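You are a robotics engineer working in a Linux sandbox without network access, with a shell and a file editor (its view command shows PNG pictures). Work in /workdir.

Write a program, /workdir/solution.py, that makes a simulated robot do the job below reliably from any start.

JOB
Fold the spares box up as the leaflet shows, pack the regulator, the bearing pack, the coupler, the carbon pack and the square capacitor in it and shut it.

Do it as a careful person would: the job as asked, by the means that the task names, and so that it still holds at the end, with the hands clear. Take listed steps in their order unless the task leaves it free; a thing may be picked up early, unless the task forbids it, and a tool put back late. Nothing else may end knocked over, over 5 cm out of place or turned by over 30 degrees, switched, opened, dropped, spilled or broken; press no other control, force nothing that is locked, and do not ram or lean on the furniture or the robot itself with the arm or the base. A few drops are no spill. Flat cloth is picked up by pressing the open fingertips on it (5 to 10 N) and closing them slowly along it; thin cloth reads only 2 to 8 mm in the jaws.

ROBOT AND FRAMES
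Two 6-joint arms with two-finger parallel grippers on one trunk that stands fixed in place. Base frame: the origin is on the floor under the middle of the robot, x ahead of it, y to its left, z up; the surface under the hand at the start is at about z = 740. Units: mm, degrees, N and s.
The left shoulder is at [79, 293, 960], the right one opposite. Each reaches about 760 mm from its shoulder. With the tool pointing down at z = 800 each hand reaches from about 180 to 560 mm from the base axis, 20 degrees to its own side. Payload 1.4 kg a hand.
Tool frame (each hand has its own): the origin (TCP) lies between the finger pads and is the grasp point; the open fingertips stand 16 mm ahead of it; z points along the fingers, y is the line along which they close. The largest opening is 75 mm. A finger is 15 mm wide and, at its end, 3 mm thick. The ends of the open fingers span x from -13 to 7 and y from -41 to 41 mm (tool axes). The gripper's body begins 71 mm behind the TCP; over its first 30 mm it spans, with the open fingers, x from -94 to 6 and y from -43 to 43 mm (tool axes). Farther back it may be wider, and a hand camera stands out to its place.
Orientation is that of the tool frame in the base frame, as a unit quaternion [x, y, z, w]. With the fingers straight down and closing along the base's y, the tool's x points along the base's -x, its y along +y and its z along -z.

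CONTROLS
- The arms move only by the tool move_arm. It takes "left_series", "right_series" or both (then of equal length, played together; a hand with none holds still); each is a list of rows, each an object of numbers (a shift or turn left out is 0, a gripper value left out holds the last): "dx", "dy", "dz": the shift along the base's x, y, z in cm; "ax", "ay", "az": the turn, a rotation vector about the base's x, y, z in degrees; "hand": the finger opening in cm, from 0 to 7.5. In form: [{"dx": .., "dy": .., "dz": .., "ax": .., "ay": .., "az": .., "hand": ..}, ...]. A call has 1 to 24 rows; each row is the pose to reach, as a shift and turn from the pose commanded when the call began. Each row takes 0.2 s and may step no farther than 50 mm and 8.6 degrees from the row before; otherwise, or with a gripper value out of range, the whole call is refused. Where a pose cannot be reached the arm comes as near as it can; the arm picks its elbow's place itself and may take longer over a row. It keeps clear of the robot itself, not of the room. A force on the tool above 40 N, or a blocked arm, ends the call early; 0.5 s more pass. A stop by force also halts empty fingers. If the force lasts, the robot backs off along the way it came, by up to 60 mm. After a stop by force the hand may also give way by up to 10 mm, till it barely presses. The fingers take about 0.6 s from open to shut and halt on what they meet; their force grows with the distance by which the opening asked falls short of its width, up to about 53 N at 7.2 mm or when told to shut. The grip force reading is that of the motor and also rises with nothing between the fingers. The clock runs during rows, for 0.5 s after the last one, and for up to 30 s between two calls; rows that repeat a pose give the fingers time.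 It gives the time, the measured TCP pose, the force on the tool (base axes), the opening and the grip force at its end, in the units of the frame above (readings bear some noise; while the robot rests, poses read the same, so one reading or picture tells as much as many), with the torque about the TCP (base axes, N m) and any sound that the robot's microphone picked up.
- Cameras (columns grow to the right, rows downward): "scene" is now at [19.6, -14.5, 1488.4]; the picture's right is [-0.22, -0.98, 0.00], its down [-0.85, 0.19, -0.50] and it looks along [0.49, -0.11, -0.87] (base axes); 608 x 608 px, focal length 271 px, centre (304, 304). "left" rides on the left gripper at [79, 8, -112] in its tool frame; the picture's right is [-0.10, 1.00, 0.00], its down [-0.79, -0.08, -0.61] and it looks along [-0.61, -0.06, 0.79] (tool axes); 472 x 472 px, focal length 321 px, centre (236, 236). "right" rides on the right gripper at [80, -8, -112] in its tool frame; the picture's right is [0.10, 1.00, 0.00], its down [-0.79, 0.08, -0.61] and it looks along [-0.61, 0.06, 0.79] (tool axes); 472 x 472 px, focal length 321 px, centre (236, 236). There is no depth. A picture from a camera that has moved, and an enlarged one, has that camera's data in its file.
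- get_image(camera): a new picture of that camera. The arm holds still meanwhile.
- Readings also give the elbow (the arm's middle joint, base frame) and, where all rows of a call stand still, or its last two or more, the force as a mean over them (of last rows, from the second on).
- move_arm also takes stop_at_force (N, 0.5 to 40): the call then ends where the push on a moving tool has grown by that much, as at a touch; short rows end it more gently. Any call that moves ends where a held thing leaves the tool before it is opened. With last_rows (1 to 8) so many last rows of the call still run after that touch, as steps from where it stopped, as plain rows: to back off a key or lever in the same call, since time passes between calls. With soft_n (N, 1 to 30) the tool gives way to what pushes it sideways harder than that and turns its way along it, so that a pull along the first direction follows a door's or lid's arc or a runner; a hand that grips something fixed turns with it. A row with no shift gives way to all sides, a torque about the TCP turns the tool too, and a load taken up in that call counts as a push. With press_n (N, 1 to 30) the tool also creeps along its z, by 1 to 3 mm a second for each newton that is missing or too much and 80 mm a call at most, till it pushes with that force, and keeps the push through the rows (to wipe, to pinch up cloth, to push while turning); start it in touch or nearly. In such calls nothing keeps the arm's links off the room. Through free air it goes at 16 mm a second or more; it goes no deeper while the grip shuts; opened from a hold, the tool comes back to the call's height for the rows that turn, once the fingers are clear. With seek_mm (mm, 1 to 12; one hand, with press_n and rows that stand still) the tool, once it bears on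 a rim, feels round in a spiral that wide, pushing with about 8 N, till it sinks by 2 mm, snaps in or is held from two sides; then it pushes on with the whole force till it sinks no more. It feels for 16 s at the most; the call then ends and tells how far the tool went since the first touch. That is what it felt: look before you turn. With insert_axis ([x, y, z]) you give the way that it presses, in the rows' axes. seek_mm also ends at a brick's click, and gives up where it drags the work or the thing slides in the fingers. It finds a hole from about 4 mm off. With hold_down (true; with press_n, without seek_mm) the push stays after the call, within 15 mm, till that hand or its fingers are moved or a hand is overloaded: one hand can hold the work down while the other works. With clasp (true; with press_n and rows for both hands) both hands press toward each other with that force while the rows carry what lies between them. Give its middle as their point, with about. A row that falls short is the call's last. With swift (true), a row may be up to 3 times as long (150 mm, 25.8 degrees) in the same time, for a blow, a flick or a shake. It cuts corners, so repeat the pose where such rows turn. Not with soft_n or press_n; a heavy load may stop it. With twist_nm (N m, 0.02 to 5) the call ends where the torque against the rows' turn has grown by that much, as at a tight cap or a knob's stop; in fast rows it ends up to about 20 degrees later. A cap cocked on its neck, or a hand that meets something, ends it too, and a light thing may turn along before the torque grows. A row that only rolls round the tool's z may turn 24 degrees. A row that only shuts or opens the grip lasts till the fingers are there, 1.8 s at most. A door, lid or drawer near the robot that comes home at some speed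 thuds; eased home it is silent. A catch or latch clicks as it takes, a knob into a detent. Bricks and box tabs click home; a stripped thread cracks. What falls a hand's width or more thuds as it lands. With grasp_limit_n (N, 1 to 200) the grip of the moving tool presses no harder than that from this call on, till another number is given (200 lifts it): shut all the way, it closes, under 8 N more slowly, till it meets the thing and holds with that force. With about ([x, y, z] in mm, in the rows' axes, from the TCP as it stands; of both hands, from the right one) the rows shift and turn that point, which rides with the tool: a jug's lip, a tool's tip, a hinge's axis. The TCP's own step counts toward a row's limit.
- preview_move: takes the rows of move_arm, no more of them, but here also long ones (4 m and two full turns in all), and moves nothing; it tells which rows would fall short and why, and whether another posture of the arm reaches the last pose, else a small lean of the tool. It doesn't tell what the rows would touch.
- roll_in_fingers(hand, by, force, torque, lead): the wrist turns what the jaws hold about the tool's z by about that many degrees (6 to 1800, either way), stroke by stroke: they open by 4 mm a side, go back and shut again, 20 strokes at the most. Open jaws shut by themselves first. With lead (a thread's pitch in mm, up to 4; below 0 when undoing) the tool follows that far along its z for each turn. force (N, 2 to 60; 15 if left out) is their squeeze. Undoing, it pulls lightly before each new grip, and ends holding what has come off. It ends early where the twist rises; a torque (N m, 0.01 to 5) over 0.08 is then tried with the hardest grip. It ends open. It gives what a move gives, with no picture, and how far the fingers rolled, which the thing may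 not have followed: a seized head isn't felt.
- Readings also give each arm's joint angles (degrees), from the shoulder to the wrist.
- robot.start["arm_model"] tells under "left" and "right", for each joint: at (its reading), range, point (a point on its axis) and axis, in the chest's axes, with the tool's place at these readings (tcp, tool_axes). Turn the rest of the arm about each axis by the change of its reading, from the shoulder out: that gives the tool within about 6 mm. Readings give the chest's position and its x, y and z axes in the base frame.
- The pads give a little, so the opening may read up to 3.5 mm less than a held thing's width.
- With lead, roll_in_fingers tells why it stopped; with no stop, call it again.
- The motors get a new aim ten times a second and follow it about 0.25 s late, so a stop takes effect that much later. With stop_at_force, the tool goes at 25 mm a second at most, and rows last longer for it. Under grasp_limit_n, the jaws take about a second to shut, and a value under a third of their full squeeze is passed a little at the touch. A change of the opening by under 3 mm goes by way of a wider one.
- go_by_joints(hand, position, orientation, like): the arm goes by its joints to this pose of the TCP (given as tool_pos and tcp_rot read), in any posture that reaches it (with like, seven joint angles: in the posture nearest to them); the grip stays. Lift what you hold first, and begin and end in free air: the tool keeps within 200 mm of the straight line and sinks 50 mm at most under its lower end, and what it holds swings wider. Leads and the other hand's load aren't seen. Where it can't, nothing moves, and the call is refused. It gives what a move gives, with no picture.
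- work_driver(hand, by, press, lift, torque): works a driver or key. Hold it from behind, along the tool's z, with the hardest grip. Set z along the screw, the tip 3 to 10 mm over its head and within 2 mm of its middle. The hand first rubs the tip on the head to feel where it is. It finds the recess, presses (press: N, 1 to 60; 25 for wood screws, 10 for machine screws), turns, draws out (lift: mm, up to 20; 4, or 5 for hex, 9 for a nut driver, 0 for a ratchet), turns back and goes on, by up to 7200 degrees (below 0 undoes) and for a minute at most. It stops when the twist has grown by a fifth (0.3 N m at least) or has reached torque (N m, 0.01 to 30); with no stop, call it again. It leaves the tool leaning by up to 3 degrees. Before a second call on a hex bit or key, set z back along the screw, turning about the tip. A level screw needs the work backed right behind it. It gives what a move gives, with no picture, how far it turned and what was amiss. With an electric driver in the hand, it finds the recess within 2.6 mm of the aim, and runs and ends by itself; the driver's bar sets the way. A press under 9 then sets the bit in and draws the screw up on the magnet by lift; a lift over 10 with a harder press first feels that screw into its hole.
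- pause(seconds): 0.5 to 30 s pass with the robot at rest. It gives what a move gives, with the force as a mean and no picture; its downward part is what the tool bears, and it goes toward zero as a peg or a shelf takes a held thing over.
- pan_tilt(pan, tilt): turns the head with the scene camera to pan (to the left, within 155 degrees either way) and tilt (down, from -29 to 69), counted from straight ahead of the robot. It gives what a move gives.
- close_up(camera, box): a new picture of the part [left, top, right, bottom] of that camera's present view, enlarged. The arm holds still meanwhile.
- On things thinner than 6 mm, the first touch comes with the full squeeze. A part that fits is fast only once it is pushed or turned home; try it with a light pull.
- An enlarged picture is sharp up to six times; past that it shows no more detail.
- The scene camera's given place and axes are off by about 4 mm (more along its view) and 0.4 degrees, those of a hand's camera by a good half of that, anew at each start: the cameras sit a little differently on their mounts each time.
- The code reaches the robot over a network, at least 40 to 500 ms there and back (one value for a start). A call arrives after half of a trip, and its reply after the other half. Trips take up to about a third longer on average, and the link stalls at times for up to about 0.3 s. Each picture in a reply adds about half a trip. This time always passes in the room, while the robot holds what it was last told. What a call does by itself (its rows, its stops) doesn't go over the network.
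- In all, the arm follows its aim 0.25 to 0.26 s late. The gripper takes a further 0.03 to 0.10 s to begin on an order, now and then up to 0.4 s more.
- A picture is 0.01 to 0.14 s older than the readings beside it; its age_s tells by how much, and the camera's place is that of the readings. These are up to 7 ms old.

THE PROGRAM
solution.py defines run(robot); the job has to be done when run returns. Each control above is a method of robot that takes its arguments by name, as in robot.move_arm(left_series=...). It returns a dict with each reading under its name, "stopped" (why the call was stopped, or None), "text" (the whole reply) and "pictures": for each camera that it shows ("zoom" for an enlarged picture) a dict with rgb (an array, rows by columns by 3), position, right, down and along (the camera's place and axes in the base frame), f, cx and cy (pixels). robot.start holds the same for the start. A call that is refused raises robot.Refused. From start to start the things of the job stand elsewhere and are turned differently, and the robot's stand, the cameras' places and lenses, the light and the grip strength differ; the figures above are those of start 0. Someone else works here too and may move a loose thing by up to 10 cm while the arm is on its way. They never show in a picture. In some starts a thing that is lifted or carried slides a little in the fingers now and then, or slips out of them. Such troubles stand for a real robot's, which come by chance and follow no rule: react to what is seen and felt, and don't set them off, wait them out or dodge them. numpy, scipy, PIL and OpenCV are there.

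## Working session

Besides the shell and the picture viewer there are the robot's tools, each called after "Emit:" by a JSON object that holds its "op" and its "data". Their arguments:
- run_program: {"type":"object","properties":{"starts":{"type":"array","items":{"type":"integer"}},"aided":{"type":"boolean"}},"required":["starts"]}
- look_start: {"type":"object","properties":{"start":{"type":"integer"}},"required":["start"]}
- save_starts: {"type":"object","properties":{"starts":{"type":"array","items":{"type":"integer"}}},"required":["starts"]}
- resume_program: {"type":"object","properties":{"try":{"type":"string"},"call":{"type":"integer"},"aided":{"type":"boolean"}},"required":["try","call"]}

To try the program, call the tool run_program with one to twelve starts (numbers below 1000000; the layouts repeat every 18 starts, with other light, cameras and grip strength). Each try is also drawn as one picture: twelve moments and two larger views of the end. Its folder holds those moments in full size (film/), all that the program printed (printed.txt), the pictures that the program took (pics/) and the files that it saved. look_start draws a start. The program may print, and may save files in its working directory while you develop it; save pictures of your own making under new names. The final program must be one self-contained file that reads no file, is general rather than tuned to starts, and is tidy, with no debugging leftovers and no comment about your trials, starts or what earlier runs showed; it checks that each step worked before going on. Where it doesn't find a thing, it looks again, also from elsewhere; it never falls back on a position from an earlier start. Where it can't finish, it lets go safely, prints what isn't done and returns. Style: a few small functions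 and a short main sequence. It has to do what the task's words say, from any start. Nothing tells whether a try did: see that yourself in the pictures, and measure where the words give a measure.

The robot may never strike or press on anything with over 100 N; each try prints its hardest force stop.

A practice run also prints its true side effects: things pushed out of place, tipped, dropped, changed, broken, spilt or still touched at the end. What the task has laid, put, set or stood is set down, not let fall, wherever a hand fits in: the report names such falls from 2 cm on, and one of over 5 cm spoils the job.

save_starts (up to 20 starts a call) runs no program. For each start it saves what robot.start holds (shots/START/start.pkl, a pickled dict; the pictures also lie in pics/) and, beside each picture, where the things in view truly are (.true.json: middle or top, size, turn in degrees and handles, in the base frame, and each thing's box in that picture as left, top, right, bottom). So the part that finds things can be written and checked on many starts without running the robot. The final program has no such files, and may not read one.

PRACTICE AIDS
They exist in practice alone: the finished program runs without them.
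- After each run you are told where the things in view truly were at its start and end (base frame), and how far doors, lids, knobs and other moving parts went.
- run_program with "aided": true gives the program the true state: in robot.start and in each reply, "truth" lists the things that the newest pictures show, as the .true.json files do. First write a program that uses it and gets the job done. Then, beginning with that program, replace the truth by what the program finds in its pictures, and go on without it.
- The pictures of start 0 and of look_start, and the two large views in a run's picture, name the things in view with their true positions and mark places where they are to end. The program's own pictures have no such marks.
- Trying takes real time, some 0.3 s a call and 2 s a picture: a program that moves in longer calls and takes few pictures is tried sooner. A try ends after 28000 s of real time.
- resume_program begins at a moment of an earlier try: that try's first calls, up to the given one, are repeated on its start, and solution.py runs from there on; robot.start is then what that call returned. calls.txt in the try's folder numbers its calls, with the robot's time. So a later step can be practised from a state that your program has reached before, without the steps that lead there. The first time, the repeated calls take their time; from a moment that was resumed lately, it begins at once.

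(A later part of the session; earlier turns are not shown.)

View /workdir/view/a.png

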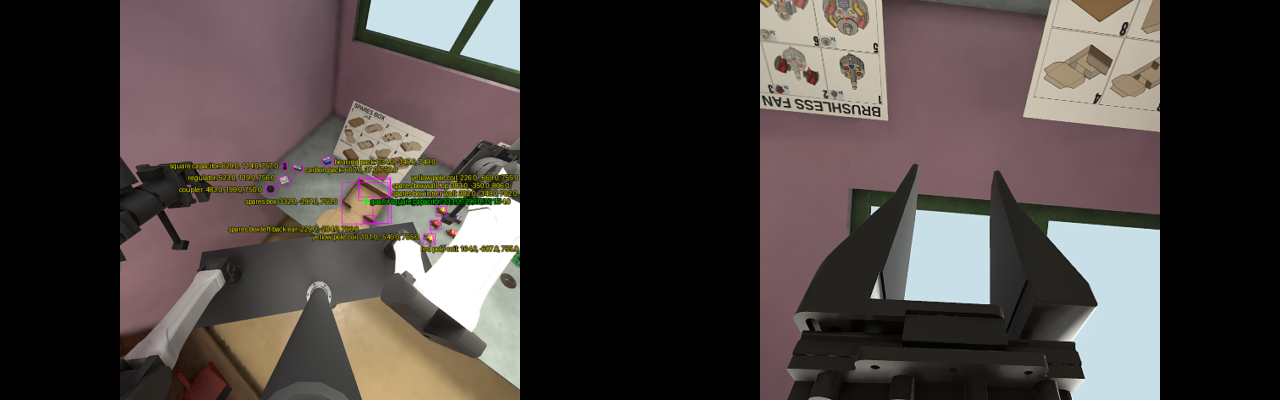

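```bash
cd /workdir; cat b.sh; wc -l src/*.py; cat src/k.py src/box.py src/rig.py
```

```text
cd /workdir; cat src/k.py src/box.py src/rig.py src/see.py src/plan.py src/survey.py src/fold.py src/push.py src/swing.py src/lid.py src/pack.py src/main.py src/dev.py src/e.py > solution.py; python3 tools/chk.py
  103 src/box.py
   72 src/dev.py
   13 src/e.py
  185 src/fold.py
   83 src/k.py
   93 src/lid.py
   94 src/main.py
  154 src/pack.py
  176 src/plan.py
   89 src/push.py
  182 src/rig.py
  227 src/see.py
  224 src/survey.py
  234 src/swing.py
 1929 total
import re
from collections import namedtuple
from contextlib import contextmanager, suppress
from functools import partial
from itertools import product

import cv2
import numpy as np
from scipy.spatial.distance import cdist
from scipy.spatial.transform import Rotation

HANDS = ("left", "right")
X, Y, Z = np.eye(3)
CROSS = np.cross(np.eye(3)[:, None], np.eye(3))
TABLE = 740.0
PLATE, TRUNK = ((-70, -410, 880), (156, 410, 893)), 85
BASE = {"left": np.array([60.0, 300, 960]), "right": np.array([60.0, -300, 960])}
SENSE = {"left": np.array([-1, 1, 1, 1, -1, -1]), "right": np.ones(6)}
ZERO = np.array([0, 0, 90, 0, 90, 0])
Q_LOW, Q_HIGH = np.array([-148, -88, -88, -88, -88, -118]), np.array([148, 118, 85, 88, 88, 118])
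LINKS = np.array([[20, 0, 0], [0, 0, 264], [245, 0, 60], [74, 0, 0], [0, 0, 0], [182.3, 0, -44]])
AXES = np.array([Z, Y, Y, Y, -Z, X])
FLANGE = np.array([[0, 0, 1], [0, 1, 0], [-1, 0, 0.0]])


def unit(v):
    return v / np.linalg.norm(v, axis=-1, keepdims=True)


def rot(axis, degrees):
    """Rotation matrices about one axis, for one angle or an array of them."""
    k, t = axis @ CROSS, np.radians(degrees)[..., None, None]
    return np.eye(3) + np.sin(t) * k + (1 - np.cos(t)) * (k @ k)


def polar(radius, degrees):
    return radius * rot(Z, degrees)[..., :2, 0]


def heading(v):
    return np.degrees(np.arctan2(v[..., 1], v[..., 0]))


def best(found):
    return max(found, key=lambda one: one.score)


def rotvec(R):
    return Rotation.from_matrix(R).as_rotvec(degrees=True)


def turn(v):
    return Rotation.from_rotvec(v, degrees=True).as_matrix()


def forward(side, q):
    """Fingertip position, tool axes, joint points and joint axes for joint angles (..., 6)."""
    p, R = np.broadcast_to(BASE[side], q.shape[:-1] + (3,)), np.eye(3)
    points, axes = [], []
    for i in range(6):
        R = R @ rot(AXES[i], q[..., i])
        points.append(p)
        axes.append(R @ AXES[i])
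        p = p + R @ LINKS[i]
    return p, R @ FLANGE, np.stack(points, -2), np.stack(axes, -2)


def inverse(side, p, R):
    """Joint angles for fingertip poses, and how many degrees they stay inside the limits."""
    R = R @ FLANGE.T
    w = p - R @ LINKS[5] - BASE[side]
    pan = np.degrees(np.arctan2(w[..., 1], w[..., 0]))
    M = rot(Z, -pan) @ R
    pitch = np.arctan2(-M[..., 2, 0], M[..., 0, 0])
    a = np.hypot(w[..., 0], w[..., 1]) - LINKS[0, 0] - LINKS[3, 0] * np.cos(pitch)
    b = w[..., 2] + LINKS[3, 0] * np.sin(pitch)
    upper, fore, span = LINKS[1, 2], np.linalg.norm(LINKS[2]), np.hypot(a, b)
    bend = np.arccos(np.clip((span**2 - upper**2 - fore**2) / (2 * upper * fore), -1, 1))
    shoulder = np.arctan2(a, b) - np.arctan2(fore * np.sin(bend), upper + fore * np.cos(bend))
    elbow = bend - np.arctan2(LINKS[2, 0], LINKS[2, 2])
    q = np.degrees(np.stack([np.radians(pan), shoulder, elbow, pitch - shoulder - elbow,
                             -np.arcsin(np.clip(M[..., 1, 0], -1, 1)), np.arctan2(-M[..., 1, 2], M[..., 1, 1])], -1))
    return q, np.minimum(np.minimum(q - Q_LOW, Q_HIGH - q).min(-1), (upper + fore - span - 5) / 2)


def span(x0, x1, y0, y1):
    return [(x0, y0), (x1, y0), (x1, y1), (x0, y1)]


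def both_halves(half):
    return half + [(-x, y) for x, y in half[::-1]]


# The flat blank, x to its right side and y to the lid: panel, parent, way out of the parent, crease, outline.
CARD = 3.0
PANELS = {
    "floor": (None, Y, 0, span(-91.5, 91.5, -81.5, 81.5)),
    "front wall": ("floor", -Y, 81.5, span(-92.5, 92.5, -129.6, -81.5)),
    "wall top": ("front wall", -Y, 129.6, span(-89.3, 89.3, -136.2, -129.6)),
    "inner wall": ("wall top", -Y, 136.2,
                   both_halves([(32, -183), (35, -186), (66, -186), (69, -183), (86, -183), (89, -136.2)])),
    "back wall": ("floor", Y, 81.5, span(-92.5, 92.5, 81.5, 129.6)),
    "lid": ("back wall", Y, 129.6, span(-86.5, 86.5, 129.6, 282.6)),
    "lid flap": ("lid", Y, 282.6, both_halves([(83, 282.6), (71, 324)])),
}
for _hand, _x in (("right", 1), ("left", -1)):
    for _name, _parent, _out, _crease, _outline in (
            ("side", "floor", X * _x, 91.5, span(91.5, 139.8, -78.2, 78.2)),
            ("front ear", _hand + " side", -Y, 78.2,
             [(95.3, -138.7), (128.5, -138.7), (138, -118), (138, -78.2), (95, -78.2)]),
            ("back ear", _hand + " side", Y, 78.2, [(95, 78.2), (138, 78.2), (138, 114), (128, 134), (95, 134)]),
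            ("lid wing", "lid", X * _x, 86.5, [(86.5, 136), (95, 138), (102.5, 143), (110, 150.5), (119, 163.5),
                                               (127.4, 180), (127.4, 261.5), (86.5, 278)])):
        PANELS[f"{_hand} {_name}"] = (_parent, _out, _crease, [(x * _x, y) for x, y in _outline[::_x]])
NAMES = list(PANELS)
SIDES, EARS, WINGS = ([name for name in NAMES if kind in name] for kind in ("side", "ear", "wing"))
FRONT = {"front wall": 90, "wall top": 81, "inner wall": 98, **{name: 90 for name in SIDES + EARS if "back" not in name}}
SLOTS = [span(32, 68.5, -78.2, -73), span(-68.5, -32, -78.2, -73)]

# The estimated state: the box's place and turn, its crease angles, how far each shoulder and the head's camera
# are shifted and turned, and how far each joint is from its reading.
PLACE = [0, 1, 2]
ANGLE = {name: 2 + i for i, name in enumerate(NAMES) if i}
BOX = PLACE + list(ANGLE.values())
MOUNT = {name: list(range(17 + 6 * i, 23 + 6 * i)) for i, name in enumerate(HANDS + ("scene",))}
ERROR = {side: list(range(35 + 6 * i, 41 + 6 * i)) for i, side in enumerate(HANDS)}
FIRST_STATE = np.r_[np.zeros(17), [0, 0, 0, 0, -0.9, 0] * 2, np.zeros(6), [0, 0.5, 0.3, 0, 0, 0] * 2]
FIRST_DOUBT = np.r_[6, 6, 2, np.full(14, 0.1), [10, 4, 2.5, 0.3, 0.3, 0.1] * 2, 3, 3, 4, 0.3, 0.3, 0.3, [0.4, 0.4, 0.4, 2.2, 1.8, 2] * 2]
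FINE = np.r_[2, 2, 0.6, np.full(14, 2.5), np.full(18, 99), [99, 99, 99, 0.4, 0.4, 0.6] * 2]


def panel_frames(state):
    """For each panel the turn and shift that take its flat coordinates into the room."""
    frames = {"floor": (rot(Z, state[2]), np.array([state[0], state[1], TABLE + CARD / 2]))}
    for name in NAMES[1:]:
        parent, out, crease, _ = PANELS[name]
        R, t = frames[parent]
        fold = rot(CROSS[2] @ out, state[ANGLE[name]])
        frames[name] = R @ fold, t + R @ (out - fold @ out) * crease
    return frames


def outline_points(outline, step):
    """Points along a polygon and their outward normals."""
    corners = np.c_[np.array(outline, float), np.zeros(len(outline))]
    for a, b in zip(corners, np.roll(corners, -1, 0)):
        n = int(np.linalg.norm(b - a) / step)
        for k in range(n):
            yield a + (b - a) * (k + 0.5) / n, unit(np.cross(b - a, Z))


def draw_blank():
    """A map of the flat blank at 2 cells a mm that holds each panel's number, and -1 beside the card."""
    cells = np.full((1400, 1400), -1, np.int32)
    for i, outline in [(i, PANELS[name][3]) for i, name in enumerate(NAMES)] + [(-1, slot) for slot in SLOTS]:
        cv2.fillPoly(cells, [np.round(np.array(outline) * 2 + 700).astype(np.int32)], i)
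    return cells


BLANK = draw_blank()


def panel_at(flat):
    cell = np.clip(np.round(flat[..., :2] * 2 + 700), 0, 1399).astype(int)
    return BLANK[cell[..., 1], cell[..., 0]]


RIM = [(i, p, n) for i, name in enumerate(NAMES) for p, n in outline_points(PANELS[name][3], 4.5)]
RIM += [(0, p, -n) for slot in SLOTS for p, n in outline_points(slot, 4.5)]
RIM_PANEL, RIM_POINT, RIM_NORMAL = map(np.array, zip(*RIM))
RIM_CUT = panel_at(RIM_POINT + 1.2 * RIM_NORMAL) < 0


def on_panels(state, panel, flat):
    R, t = map(np.array, zip(*panel_frames(state).values()))
    return np.einsum("nij,nj->ni", R[panel], flat) + t[panel]


def card_hits(state, eye, points):
    """For each panel, the share of the way from the eye to each point at which the sight line meets it."""
    hits = []
    for i, (R, t) in enumerate(panel_frames(state).values()):
        start, way = (eye - t) @ R, (points - eye) @ R
        share = -start[2] / (way[:, 2] + 1e-9)
        hits.append(np.where((share > 0) & (panel_at(start + way * share[:, None]) == i), share, np.inf))
    return np.array(hits)


Step = namedtuple("Step", "tip axes width force", defaults=(np.zeros(3),))
STIFFNESS = np.radians([80, 80, 80, 10, 10, 10]) * 1000
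FRICTION = np.array([[-0.42, -1.15, -1.4, -1.05, -1.05, -0.9], [0.42, 1.15, 0.78, 1.35, 1.05, 0.9]])
BACKLASH = np.array([0.18, 0.1, 0, 0.11, 0.1, 0.08])


class Trouble(Exception):
    """A step did not work."""


def other(side):
    return HANDS[side == "left"]


def joint_load(side, q, force):
    """How far the soft joints must be aimed past their place for a force at the fingertips, and the share of it that they manage."""
    tip, _, points, axes = forward(side, q)
    levers = np.cross(axes, tip[..., None, :] - points)
    load = (levers * force[..., None, :]).sum(-1) / STIFFNESS
    share = 105 / np.maximum(105, np.linalg.norm((np.radians(load)[..., None] * levers).sum(-2), axis=-1))
    return load * share[..., None], share


def friction_scale(q):
    reach = np.hypot(*(forward("left", q)[2][4] - BASE["left"])[:2])
    return np.array([1, np.interp(reach, [330, 500], [1, 1.6]), 1, 1, 1, 1])


class Arm:
    """What one arm reads and what it was last told."""

    def __init__(self, side, reply):
        self.side, self.friction, self.way, self.camera_shift = side, FRICTION.copy(), np.zeros(6), np.zeros(3)
        self.read(reply)
        self.width = self.jaws = self.opening
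        self.relax()

    def read(self, reply):
        self.axes = Rotation.from_quat(reply[self.side + "_tcp_rot"]).as_matrix()
        self.tcp = np.array(reply[self.side + "_tool_pos"])
        motors = inverse(self.side, self.tcp + 16 * self.axes[:, 2], self.axes)[0]
        self.q = self.expected = motors + self.play(motors)
        self.opening, self.grip = reply[self.side + "_width"], reply[self.side + "_gripper_force"]
        self.force, self.moment = np.array(reply[self.side + "_ft_force"]), np.array(reply[self.side + "_moment"])

    def play(self, q):
        """How far the links hang and trail behind their motors."""
        return 0.85 * np.cos(np.radians(q[1:4].sum())) * np.eye(6)[3] - BACKLASH * self.way

    def relax(self):
        self.goal, self.load, self.told, self.aim = self.q, np.zeros(6), self.q, (self.tcp, self.axes)

    def drag(self):
        """How far the joints trail their aims, for the way that each has last turned."""
        return (self.friction.sum(0) + self.way * np.ptp(self.friction, axis=0) * friction_scale(self.expected)) / 2

    def learn_friction(self):
        self.friction += 0.25 * np.clip(self.goal - self.q, -0.6, 0.6) * [self.way == -1, self.way == 1]

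    def aims(self, goal, load, width, count):
        """Joint aims and openings on the way to a goal, each set ahead by the friction and the load."""
        for share in np.arange(1, count + 1) / count:
            q = self.goal + (goal - self.goal) * share
            self.way, self.expected = np.clip(self.way + (q - self.expected) / 0.15, -1, 1), q
            told = q - self.play(q) + self.drag() + self.load + (load - self.load) * share
            yield np.clip(told, Q_LOW + 0.5, Q_HIGH - 0.5), self.width + (width - self.width) * share
        self.goal, self.load, self.width = goal, load, width

    def bridged(self, aims):
        """The aims, with more put in where a row would be too long."""
        return [(q, width) for start, (end, width) in zip([self.told] + [q for q, _ in aims], aims)
                for q in np.linspace(start, end, rows_between(self.side, start, end, 44, 8) + 1)[1:]]

    def rows(self, aims):
        """Rows for move_arm."""
        rows, (start, start_axes) = [], self.aim
        for self.told, width in aims:
            tip, axes = forward(self.side, self.told)[:2]
            self.aim = tip - 16 * axes[:, 2], axes
            self.jaws = np.clip(width, 0, 75) if abs(width - self.jaws) > 3.1 or width >= 75 else self.jaws
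            values = *(self.aim[0] - start) / 10, *rotvec(axes @ start_axes.T), self.jaws / 10
            rows.append(dict(zip(("dx", "dy", "dz", "ax", "ay", "az", "hand"), map(float, values))))
        return rows


def rows_between(side, a, b, mm, degrees):
    tip, axes = forward(side, np.array([a, b]))[:2]
    angle = max(np.linalg.norm(rotvec(axes[1] @ axes[0].T)), np.abs(a - b).max())
    return int(max(np.linalg.norm(tip[1] - tip[0]) / mm, angle / degrees)) + 1


def true_pose(state, side, q):
    tip, axes = forward(side, q + state[ERROR[side]])[:2]
    shift, R = state[MOUNT[side][:3]], turn(state[MOUNT[side][3:]])
    return R @ (tip - BASE[side]) + BASE[side] + shift, R @ axes


def readings_for(state, side, step):
    shift, R = state[MOUNT[side][:3]], turn(state[MOUNT[side][3:]])
    return inverse(side, R.T @ (step.tip - BASE[side] - shift) + BASE[side], R.T @ step.axes)[0] - state[ERROR[side]]


class Rig:
    """The robot, and what is known of it and of the box."""

    def __init__(self, robot):
        self.robot = robot
        self.arms = {side: Arm(side, robot.start) for side in HANDS}
        self.state, self.spread = FIRST_STATE.copy(), np.diag(FIRST_DOUBT**2)
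        self.room, self.packed, self.clicks, self.setbacks = None, [], 0, 0

    def doubt(self, index, by):
        self.spread[index, index] += np.square(by)

    def joints(self, side):
        return inverse(side, *self.tool(side)[:2])[0]

    def tool(self, side):
        return Step(*true_pose(self.state, side, self.arms[side].q), self.arms[side].opening)

    def read(self, reply):
        self.clicks += str(reply.get("heard")).count("click")
        for arm in self.arms.values():
            arm.read(reply)

    def send(self, side, aims, grip):
        """Play joint aims. Where card slips from the jaws the robot goes slack: then both arms take up their aims again."""
        arm, mate = self.arms[side], self.arms[other(side)]
        while aims:
            aims, held = arm.bridged(aims), [(mate.told, mate.width)]
            reply = self.robot.move_arm(**{side + "_series": arm.rows(aims[:24])}, grasp_limit_n=grip)
            self.read(reply)
            stop = reply["stopped"] or ""
            if "left the tool" in stop:
                note(self, "LEFT TOOL")
                for each in (arm, mate):
                    each.told, each.aim = each.q, (each.tcp, each.axes)
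                self.send(mate.side, held, 200)
            elif stop or "out of reach" in reply["text"]:
                self.recover(side, bool(stop))
                raise Trouble(f"the {side} arm was stopped: {stop or reply['text'].split('as the arm can')[1][:100]}")
            aims = aims[int(re.search(r"row (\d+)|$", stop)[1] or 24):]

    def recover(self, side, slack):
        """Find out what the arms are told after a call that ended early."""
        arm = self.arms[side]
        if slack:
            self.arms[other(side)].relax()
        for shift in () if slack else (10 * Z, 20 * unit(BASE[side] * Y), 20 * X, -10 * Z, 30 * Z):
            with suppress(self.robot.Refused):
                self.read(self.robot.go_by_joints(hand=side, position=(arm.tcp + shift).tolist(),
                                                  orientation=Rotation.from_matrix(arm.axes).as_quat().tolist()))
                break
        arm.relax()

    def move(self, side, steps, pace=30, grip=200, rest=0):
        """Take a hand through the steps at so many mm a row."""
        arm, aims = self.arms[side], []
        for step in steps:
            goal = readings_for(self.state, side, step)
            load = joint_load(side, goal + self.state[ERROR[side]], step.force)[0]
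            count = rows_between(side, arm.goal + arm.load / 3, goal + load / 3, pace, min(7, pace / 2))
            aims += arm.aims(goal, load, step.width, count)
        self.send(side, aims + aims[-1:] * rest, grip)

    def guide(self, side, steps, most, lift):
        """Take a hand through the steps against a load, pushing harder or less as it lags or leads."""
        force = steps[0].force
        for step in steps:
            for _ in range(3):
                force = np.minimum(force, (most, most, lift))
                force *= min(1, most / (np.linalg.norm(force) + 1e-9))
                self.move(side, [step._replace(force=force)], 10)
                tip, _, points, axes = forward(side, self.joints(side))
                levers, miss = np.cross(axes, tip - points), step.tip - tip
                force = force + np.linalg.solve(levers.T @ (levers / np.degrees(STIFFNESS)[:, None]), miss)
                if np.linalg.norm(miss) < 2.5:
                    break
        tell(self, "guide", side)
        return force
```

```bash
cd /workdir; cat src/see.py src/plan.py
```

```text
class View:
    """One picture with its camera, whose place is corrected by the estimated errors."""

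    def __init__(self, rig, camera, picture):
        self.camera, self.rgb, self.f = camera, np.asarray(picture["rgb"]), picture["f"]
        self.centre = np.array([picture["cx"], picture["cy"]]) - 0.5
        self.eye = np.array(picture["position"], float)
        self.axes = np.array([picture["right"], picture["down"], picture["along"]]).T
        if camera in HANDS:
            arm = rig.arms[camera]
            self.eye, self.axes, self.q = (self.eye - arm.tcp) @ arm.axes - 16 * Z + arm.camera_shift, arm.axes.T @ self.axes, arm.q
        self.smooth = cv2.GaussianBlur(self.rgb.astype(np.float32), (0, 0), 0.8)
        self.covered = self.hidden(rig)
        light = self.smooth.sum(2) + 20
        yellow = self.smooth @ np.float32([10, 10, -20]) / light
        self.card = np.clip(yellow - np.median((yellow - np.sign(yellow - 0.9))[self.covered == 0]), -1, 1)
        self.weigh_up(rig, np.dstack([np.log(light) / 0.12, self.card / 0.8])[::2, ::2])

    def weigh_up(self, rig, shades):
        """For every other pixel: its sight line, and how much it speaks for card there and for an edge below and beside it."""
        spots = (np.dstack(np.indices(shades.shape[:2])[::-1]) * 2 - self.centre) / self.f
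        self.rays = np.dstack([spots, np.ones(shades.shape[:2])]).astype(np.float32)
        eye, axes = self.pose(rig.state)
        sight, clear = self.rays @ axes.T, self.covered[::2, ::2] == 0
        on_table = rig.room.inside_edge(eye + sight * (TABLE - eye[2]) / sight[..., 2:]) > 0 if rig.room else 1
        self.worth = np.minimum(self.card[::2, ::2], on_table) * clear
        steps = [np.linalg.norm(shades - np.roll(shades, 1, axis), axis=2) for axis in (0, 1)]
        self.edges = [(cv2.GaussianBlur(np.minimum(step, 1.5), (0, 0), 1) - 0.3) * clear for step in steps]

    def pose(self, state):
        if self.camera == "scene":
            return self.eye + state[MOUNT["scene"][:3]], turn(state[MOUNT["scene"][3:]]) @ self.axes
        tip, axes = true_pose(state, self.camera, self.q)
        return tip + axes @ self.eye, axes @ self.axes

    def project(self, state, points):
        eye, axes = self.pose(state)
        local = (points - eye) @ axes
        return self.centre + self.f * local[..., :2] / np.maximum(local[..., 2:], 1)

    def hidden(self, rig):
        """The pixels that the robot itself may cover."""
        mask, state = np.zeros(self.rgb.shape[:2], np.uint8), rig.state
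        eye, axes = self.pose(state)
        for side in HANDS:
            for centre, radius in zip(*standing(rig, side)):
                if side != self.camera and (centre - eye) @ axes[:, 2] > radius + 15:
                    ring = self.project(state, centre + (radius + 8) * SPHERE)
                    cv2.fillConvexPoly(mask, cv2.convexHull(ring.astype(np.int32)), 1)
        if self.camera == "scene":
            plate = np.c_[span(-70, 162, -415, 415), np.full(4, 893)]
            cv2.fillConvexPoly(mask, self.project(state, plate).astype(np.int32), 1)
        else:
            tip, R, width, _ = rig.tool(self.camera)
            for solid in (FINGER + width / 2 * Y, (FINGER + width / 2 * Y) * (1, -1, 1), PALM):
                cv2.fillConvexPoly(mask, cv2.convexHull(self.project(state, tip + solid @ R.T).astype(np.int32)), 1)
        return mask


SPHERE = unit(np.array([p for p in np.ndindex(4, 4, 4)]) - 1.5)
FINGER = np.array([(x, y, z) for back, thick, z in ((-10, 6, 4), (-54, 18, -46), (-98, 30, -76)) for x in (10, back) for y in (-4, thick)])
PALM = np.array(list(product((-98, 10), (-72, 72), (-68, -100))))
FINGER_BALLS = np.array([[0, 2, -7, 7], [-8, 4, -28, 14], [-22, 8, -58, 24], [-65, 8, -72, 20]])
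HAND_BALLS = np.array([[-14, 24, -102, 26], [-14, -24, -102, 26], [-74, 24, -102, 26], [-74, -24, -102, 26],
                       [-44, 0, -140, 34], [80, 0, -128, 24], [40, 0, -130, 14]])


def balls(side, q, width):
    """Centres and radii of balls that cover an arm, fingers first."""
    tip, R, points, axes = forward(side, q)
    centres = [tip + R @ (x, y * s, z) + R[..., 1] * np.asarray(width)[..., None] * s / 2
               for x, y, z, _ in FINGER_BALLS for s in (1, -1)]
    centres += [tip + R @ ball[:3] for ball in HAND_BALLS]
    shoulder, elbow, wrist, hub = (points[..., i, :] for i in range(1, 5))
    centres += [hub, hub - 60 * axes[..., 4, :], wrist + 25 * axes[..., 3, :], wrist - 25 * axes[..., 3, :]]
    centres += [wrist + (elbow - wrist) * t for t in (0.2, 0.4, 0.6, 0.8, 1)]
    centres += [elbow + (shoulder - elbow) * t for t in (0.25, 0.5, 0.75, 1)]
    radii = np.r_[FINGER_BALLS[:, 3].repeat(2), HAND_BALLS[:, 3], 36, 38, 38, 38, 42, 45, 50, 60, 65, 50, 50, 50, 55]
    return np.stack(centres, -2), radii


def sample(image, pixels, outside):
    pixels = pixels.astype(np.float32)
    return cv2.remap(image, pixels[..., 0], pixels[..., 1], cv2.INTER_LINEAR, borderValue=outside)


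def render(view, state):
    """Which panel every other pixel should show (-1 for none), and how unlike any two panels should look."""
    eye, axes = view.pose(state)
    shape, rays = view.worth.shape, view.rays.reshape(-1, 3)
    nearest, shown, faces = np.zeros(len(rays), np.float32), np.full(len(rays), -1, np.int8), []
    for i, (R, t) in enumerate(panel_frames(state).values()):
        R, t = axes.T @ R, (t - eye) @ axes
        corners = PANELS[NAMES[i]][3] @ R.T[:2] + t
        pixels = view.centre + view.f * corners[:, :2] / np.maximum(corners[:, 2:], 5)
        inside = np.flatnonzero(cv2.fillPoly(np.zeros(shape, np.uint8), [np.int32(pixels * 4)], 1, shift=3).view(bool))
        nearness = rays.take(inside, 0) @ np.float32(R[:, 2] / (t @ R[:, 2]))
        first = nearness > nearest[inside]
        nearest[inside[first]], shown[inside[first]] = nearness[first], i
        faces.append(R[:, 2] * np.sign(t @ R[:, 2]))
    return shown.reshape(shape), np.minimum(1, cdist(*[faces + [0 * Z]] * 2))


def agreement(views, state):
    """How well some pictures show card and edges where the state has them."""
    score = 0
    for view in views:
        shown, unlike = render(view, state)
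        score += view.worth[shown >= 0].sum() / 100
        for axis, edges in enumerate(view.edges):
            beside = np.roll(shown, 1, axis)
            border = np.flatnonzero(shown != beside)
            score += unlike[shown.flat[border], beside.flat[border]] @ edges.flat[border] / 10
    return score


def visible_rim(view, state):
    """The rim points in sight, each on the face that forms the outline, with its normal in the picture."""
    eye = view.pose(state)[0]
    at = lambda shift: on_panels(state, RIM_PANEL, RIM_POINT + shift)
    middle = at(0)
    sight = unit(middle - eye)
    outward = unit(np.cross(at(np.cross(Z, RIM_NORMAL)) - middle, sight))
    outward *= np.sign(((at(RIM_NORMAL) - middle) * outward).sum(1))[:, None]
    up = ((at(Z) - middle) * outward).sum(1)[:, None]
    ahead = ((at(RIM_NORMAL) - middle) * outward).sum(1)[:, None]
    shift = CARD / 2 * np.where(RIM_CUT[:, None], np.sign(up) * Z, up * Z + ahead * RIM_NORMAL)
    point = at(shift)
    pixels = view.project(state, point)
    normal = unit(view.project(state, point + outward) - pixels + 1e-9)
    first = np.minimum(*[card_hits(state, eye, point + outward * mm).min(0) for mm in (0.7, 3.5)])
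    return RIM_POINT + shift, pixels, normal, first


def match_rim(view, state, reach):
    """Pairs of a point on the card's outline and the edge found for it within so many pixels."""
    flat, pixels, normal, behind = visible_rim(view, state)
    along = np.arange(-reach - 1, reach + 1.1, 0.5)
    line = pixels[:, None] + along[:, None] * normal[:, None]
    card = np.where(sample(view.covered, line, 1) > 0, np.nan, sample(view.card, line, np.nan))
    drop = np.nan_to_num(card[:, :-4] - card[:, 4:])
    due = np.isinf(behind) & ~np.isnan(card[:, len(along) // 2])
    found, edge = due & (drop.max(1) > 0.5), pixels + along[drop.argmax(1) + 2, None] * normal
    return RIM_PANEL[found], flat[found], edge[found], normal[found], due.sum()


def fit(views, state, prior, spread):
    """Refine a state until the card's outline lies on the edges in the pictures. Give it, its spread and the share that does."""
    weight = np.linalg.inv(spread)
    for reach in (10, 6, 4, 3):
        matches = [match_rim(view, state, reach) for view in views]
        miss = lambda s: np.concatenate([((view.project(s, on_panels(s, panel, flat)) - edge) * normal).sum(1)
                                         for view, (panel, flat, edge, normal, _) in zip(views, matches)])
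        base = miss(state)
        slope = np.array([(miss(state + 0.01 * e) - base) / 0.01 for e in np.eye(len(state))]).T
        change = np.zeros(len(state))
        for scale in np.geomspace(reach, max(0.7, reach / 8), 6):
            trust = slope.T / (1 + ((base + slope @ change) / scale) ** 2) / max(3, reach) ** 2
            change = np.linalg.solve(trust @ slope + weight, weight @ (prior - state) - trust @ base)
        state = state + change
    fitting, due = np.sum(np.abs(base + slope @ change) < 1.5), sum(match[-1] for match in matches)
    return state, np.linalg.inv(trust @ slope + weight), (fitting + 10) / (due + 10)


def scene_view(rig, points):
    """An enlarged picture from the head that holds these points."""
    pixels = rig.overview.project(rig.state, points)
    size = len(rig.overview.rgb)
    side = int(np.clip(np.ptp(pixels, axis=0).max() + 24, size / 6, size))
    left, top = np.clip((pixels.min(0) + pixels.max(0) - side) / 2, 0, size - side).astype(int).tolist()
    reply = rig.robot.close_up(camera="scene", box=[left, top, left + side, top + side])
    return View(rig, "scene", reply["pictures"]["zoom"])


def hand_view(rig, side):
    rig.doubt(ERROR[side], [0.13, 0.13, 0.13, 0.22, 0.22, 0.22])
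    return View(rig, side, rig.robot.get_image(camera=side)["pictures"][side])


def search(views, guess, doubt):
    """Set the doubtful numbers of a state, one at a time and ever more finely, to what agrees best with the pictures."""
    state, wrists = guess, [i for view in views for i in ERROR.get(view.camera, [])]
    from_head = [view for view in views if view.camera == "scene"]
    if from_head:
        state = max((placed(guess, guess[PLACE] + doubt[PLACE] * (x, y, 0)) for x, y in product(range(-3, 4), repeat=2)),
                    key=partial(agreement, from_head))
    for level, coarse in enumerate((2, 1.6, 1)):
        for i in PLACE + sorted([*ANGLE.values(), *wrists], key=lambda i: -doubt[i] / FINE[i]):
            if doubt[i] > FINE[i] * (1.5, 1, 1)[level]:
                step, angle = FINE[i] * coarse, i in ANGLE.values()
                count = int(max(1, 130 / step if angle and level == 1 and from_head else (3.5, 1.5, 0)[level] * doubt[i] / step))
                tries = state + np.outer(np.arange(-count, count + 1) * step, np.arange(len(state)) == i)
                tries = [each for each in tries if not angle or -4 < each[i] < 125 or each[i] == state[i]]
                judges = from_head if from_head and i in PLACE and level < 2 else views
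                state = max(tries, key=lambda s: agreement(judges, s) - np.log1p(((s[i] - guess[i]) / doubt[i]) ** 2 / 2))
    return state


def estimate(rig, views, priors=()):
    """Update the state from some pictures, by the prior that suits them best, and tell what share of the outline fits."""
    found = [(search(views, state, np.sqrt(np.diag(spread))), state, spread) for state, spread in priors or [(rig.state, rig.spread)]]
    state, prior, spread = max(found, key=lambda each: agreement(views, each[0]))
    state, spread, share = fit(views, state, with_angles(prior, {name: state[i] for name, i in ANGLE.items()}), spread)
    if share > 0.3:
        rig.state, rig.spread = state, spread
    judge(rig, share)
    return share


def box_view(rig):
    return scene_view(rig, on_panels(rig.state, RIM_PANEL, RIM_POINT))


def camera_shift(views):
    """How far a hand's camera is from its given place, by where some of its pictures show the open fingertips."""
    view, light = views[0], np.median([view.smooth.sum(2) for view in views], axis=0)
    across, misses = 0.04 * np.eye(3), 0
    for tip in np.array([(4.3, -39.6, 1), (4.3, 39.6, 1)]) - view.eye:
        spot = (tip @ view.axes)[:2] / (tip @ view.axes[:, 2])
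        patch = cv2.getRectSubPix(light, (31, 31), tuple(view.centre + view.f * spot))
        finger = np.argwhere(largest(patch < (np.median(patch[:8]) + np.quantile(patch[-4:], 0.2)) / 2))
        top = finger[finger[:, 0] <= finger[0, 0] + 2].mean(0)[::-1] - 15
        sight = view.axes @ unit(np.r_[spot + top / view.f, 1])
        across, misses = across + np.eye(3) - np.outer(sight, sight), misses + tip - sight * (sight @ tip)
    return np.clip(np.linalg.solve(across, misses), -4, 4)


def to_block(points, low, high):
    return np.linalg.norm(points - np.clip(points, low, high), axis=-1)


def to_robot(points):
    return np.minimum(to_block(points, *PLATE), np.linalg.norm(points[..., :2], axis=-1) - TRUNK)


def off_plate(centres, radii):
    return (to_block(centres[..., 8:-4, :], *PLATE) - np.maximum(radii[8:-4], 40)).min(-1) - 34


def freedom(rig, side, q, width, avoid=None, beside=None):
    """The least room, in mm, that an arm has at these joint angles: to the robot, the room and what it must avoid."""
    centres, radii = balls(side, q, width)
    room = np.minimum(off_plate(centres, radii), (rig.room.distance(centres[..., :-4, :]) - radii[:-4]).min(-1))
    room = np.minimum(room, 3 * (centres[..., 4:, 2] - TABLE - radii[4:] + 5).min(-1))
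    for spots, size in filter(None, (avoid, beside, rig.room.things())):
        gaps = cdist(centres.reshape(-1, 3), spots) - size
        room = np.minimum(room, (gaps.min(1).reshape(centres.shape[:-1]) - radii).min(-1))
    return room


SPOTS = np.r_[RIM_POINT[::3], [(x, y, 0) for x in range(-60, 61, 30) for y in range(160, 270, 30)]]
SPOT_PANEL = np.r_[RIM_PANEL[::3], np.full(20, NAMES.index("lid"))]


def card_spots(state, but=()):
    """The raised panels, as things to keep clear of."""
    spots = on_panels(state, SPOT_PANEL, SPOTS)
    keep = (spots[:, 2] > TABLE + 8) & ~np.isin(SPOT_PANEL, [NAMES.index(name) for name in but])
    return (spots[keep], -6) if keep.any() else None


def postures(side, steps):
    """Joint angles, their slack, the openings and the forces along a path, or along many paths at once."""
    tips, axes = (np.stack(np.broadcast_arrays(*(step[i] for step in steps)), -2 - i) for i in (0, 1))
    return *inverse(side, tips, axes), *(np.array([step[i] for step in steps], float) for i in (2, 3))


def ease(rig, side, steps, avoid=None, beside=None):
    """How easily an arm takes a path, from 0 (just so) to 20 (with room to spare)."""
    q, slack, widths, forces = postures(side, steps)
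    score = np.array(np.minimum(2 * (slack.min(-1) - 2), 20))
    for room in (lambda q: off_plate(*balls(side, q + joint_load(side, q, forces)[0], widths)),
                 lambda q: np.where(forces[:, 2] < -10, rig.room.inside_edge(forward(side, q)[0]) - 25, 99),
                 lambda q: np.interp(joint_load(side, q, forces)[1], (0.5, 0.85, 1), (-4, 3, 20)),
                 lambda q: freedom(rig, side, q, widths, avoid, beside)):
        hopeful = score >= min(-10, score.max())
        score[hopeful] = np.minimum(score[hopeful], room(q[hopeful]).min(-1))
        score[~hopeful] -= 100
    return score


def swept(side, steps, margin):
    q, _, widths, _ = postures(side, steps)
    centres, radii = balls(side, q, widths)
    return centres.reshape(-1, 3), np.tile(radii, len(steps)) + margin


# A plan's path gives, for a state of the box, the hand's steps in stages.
Plan = namedtuple("Plan", "score side path")
DISLIKE = dict(along=1.5, skew=8, lean=5, sway=3, first=1.5, last=4, x=1.5, y=2, twist=5, tilt=3, short=3)


def plans(rig, state, maker, choices, touches=(), sides=HANDS, beside=None):
    """The easiest ways, best first, to take a path: by which hand and with which of the choices."""
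    table = np.array(list(product(*choices.values())), float)
    cost = np.abs(table) / (np.abs(table).max(0) + 1e-9) @ [DISLIKE.get(name, 0) for name in choices]
    cost, found = cost + rig.setbacks * np.random.default_rng(rig.setbacks).random(len(cost)) * 4, []
    for side in sides:
        steps = sum(maker(state, side, **dict(zip(choices, table.T))), [])
        scores = ease(rig, side, steps, card_spots(state, touches), beside) - (cost - cost.min())
        found += [Plan(scores[i], side, partial(maker, side=side, **dict(zip(choices, table[i])))) for i in np.argsort(-scores)[:5]]
    return sorted(found, key=lambda plan: -plan.score)


def worst(team):
    return min(plan.score for plan in team)


def single(rig, maker, choices, touches):
    """A planner for work that takes one hand."""
    return lambda state: plans(rig, state, maker, choices, touches)[:1]


def standing(rig, side):
    return balls(side, rig.joints(side), rig.arms[side].opening)


def raised(step, by):
    return step._replace(tip=step.tip + by * Z, force=np.zeros(3))


def drawn_back(step, by):
    return step._replace(tip=step.tip - by * step.axes[..., 2], force=np.zeros(3))


def travel(rig, side, goal, grip=200):
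    """Take a hand through free air to a pose, by the lowest way that is clear."""
    start, end = rig.joints(side), inverse(side, goal.tip, goal.axes)[0]
    ways, shares = [], np.r_[1:12, 11.6, 11.9, 12][:, None] / 12
    for lift, swing in product((0, 6, 12, 20, 30, 42), (0, 15, 35)):
        detour = np.array([swing * np.sign(BASE[side][1]), -lift, -lift / 4, lift / 2, 0, 0])
        q = start + (end - start) * (1 - np.cos(np.pi * shares)) / 2 + detour * np.sin(np.pi * shares)
        q = np.clip(q, Q_LOW + 2, Q_HIGH - 2)
        poses = forward(side, q)[:2]
        room = freedom(rig, side, q, np.full(len(q), goal.width), card_spots(rig.state), standing(rig, other(side)))
        room[inverse(side, *poses)[1] < 0] = -100
        ways.append((np.sum(np.minimum(room - 25, 0) ** 2 + np.maximum(60 - room, 0) / 3) + lift + swing, poses))
    rig.move(side, [Step(*pose, goal.width) for pose in zip(*min(ways, key=lambda way: way[0])[1])], 40, grip)
    rig.arms[side].learn_friction()


def parked(side, pan):
    return Step(*forward(side, np.array([pan, -45, 25, 55, 0, 0]))[:2], 75)


def parking(rig, side):
    return parked(side, heading(-rig.room.edge[0]) + (45 if side == "left" else 0))._replace(width=rig.arms[side].width)


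def away(rig, side):
    return np.linalg.norm(parking(rig, side).tip - rig.tool(side).tip)


def park(rig, *sides):
    """Draw arms back to where they hide least of the table."""
    for side in sides:
        if away(rig, side) > 30:
            travel(rig, side, parking(rig, side))


def approach(rig, plan):
    """Go to the head of a planned path, look from there, and give the path for what is seen."""
    travel(rig, plan.side, plan.path(rig.state)[0][0])
    if estimate(rig, [hand_view(rig, plan.side)]) < 0.3:
        raise Trouble("the box is not where it was")
    return plan.path(rig.state)


def unsettled(rig, state, name, shove):
    """A state, and its spread after work on a flap that may have shoved the box by so many mm."""
    def doubt_of(each):
        if each in FRONT and state[ANGLE["inner wall"]] > 80:
            return 0.8
        near = name is not None and each in family(name)
        return 30 if each == name else (3, 8)[near] if abs(state[ANGLE[each]]) > 4 else (0.4, 1)[near]
    spread = rig.spread.copy()
    spread[BOX] = spread[:, BOX] = 0
    spread[BOX, BOX] = np.square([shove, shove, 0.4 * shove, *map(doubt_of, ANGLE)])
    return state, spread


def review(rig, name=None, hope=None):
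    """See where the box is and whether it is folded as hoped: from where the hands have left off, and from the head."""
    views = [hand_view(rig, side) for side in HANDS if away(rig, side) > 30]
    park(rig, *HANDS)
    guesses = [rig.state] + [with_angles(rig.state, angles) for angles in [hope] if angles]
    near, far = ([unsettled(rig, guess, name, shove) for guess in guesses for shove in shoves] for shoves in ([10], [20, 45]))
    if estimate(rig, views + [box_view(rig)], near) < 0.6 and estimate(rig, [box_view(rig)], far) < 0.4:
        raise Trouble("the box is not to be seen")
    tell(rig, "RESULT")


def withdraw(rig):
    """Let go with both hands and lift them clear."""
    for side in HANDS:
        here = rig.tool(side)
        if here.tip[2] < TABLE + 130:
            loose = here._replace(width=min(75, here.width + 14))
            ways = [[loose, raised(drawn_back(loose, back), up)] for back, up in ((0, 90), (45, 55), (80, 0), (35, 20))]
            with suppress(Trouble):
                rig.move(side, max(ways, key=lambda way: min(5, ease(rig, side, way[1:]))), 12)
```

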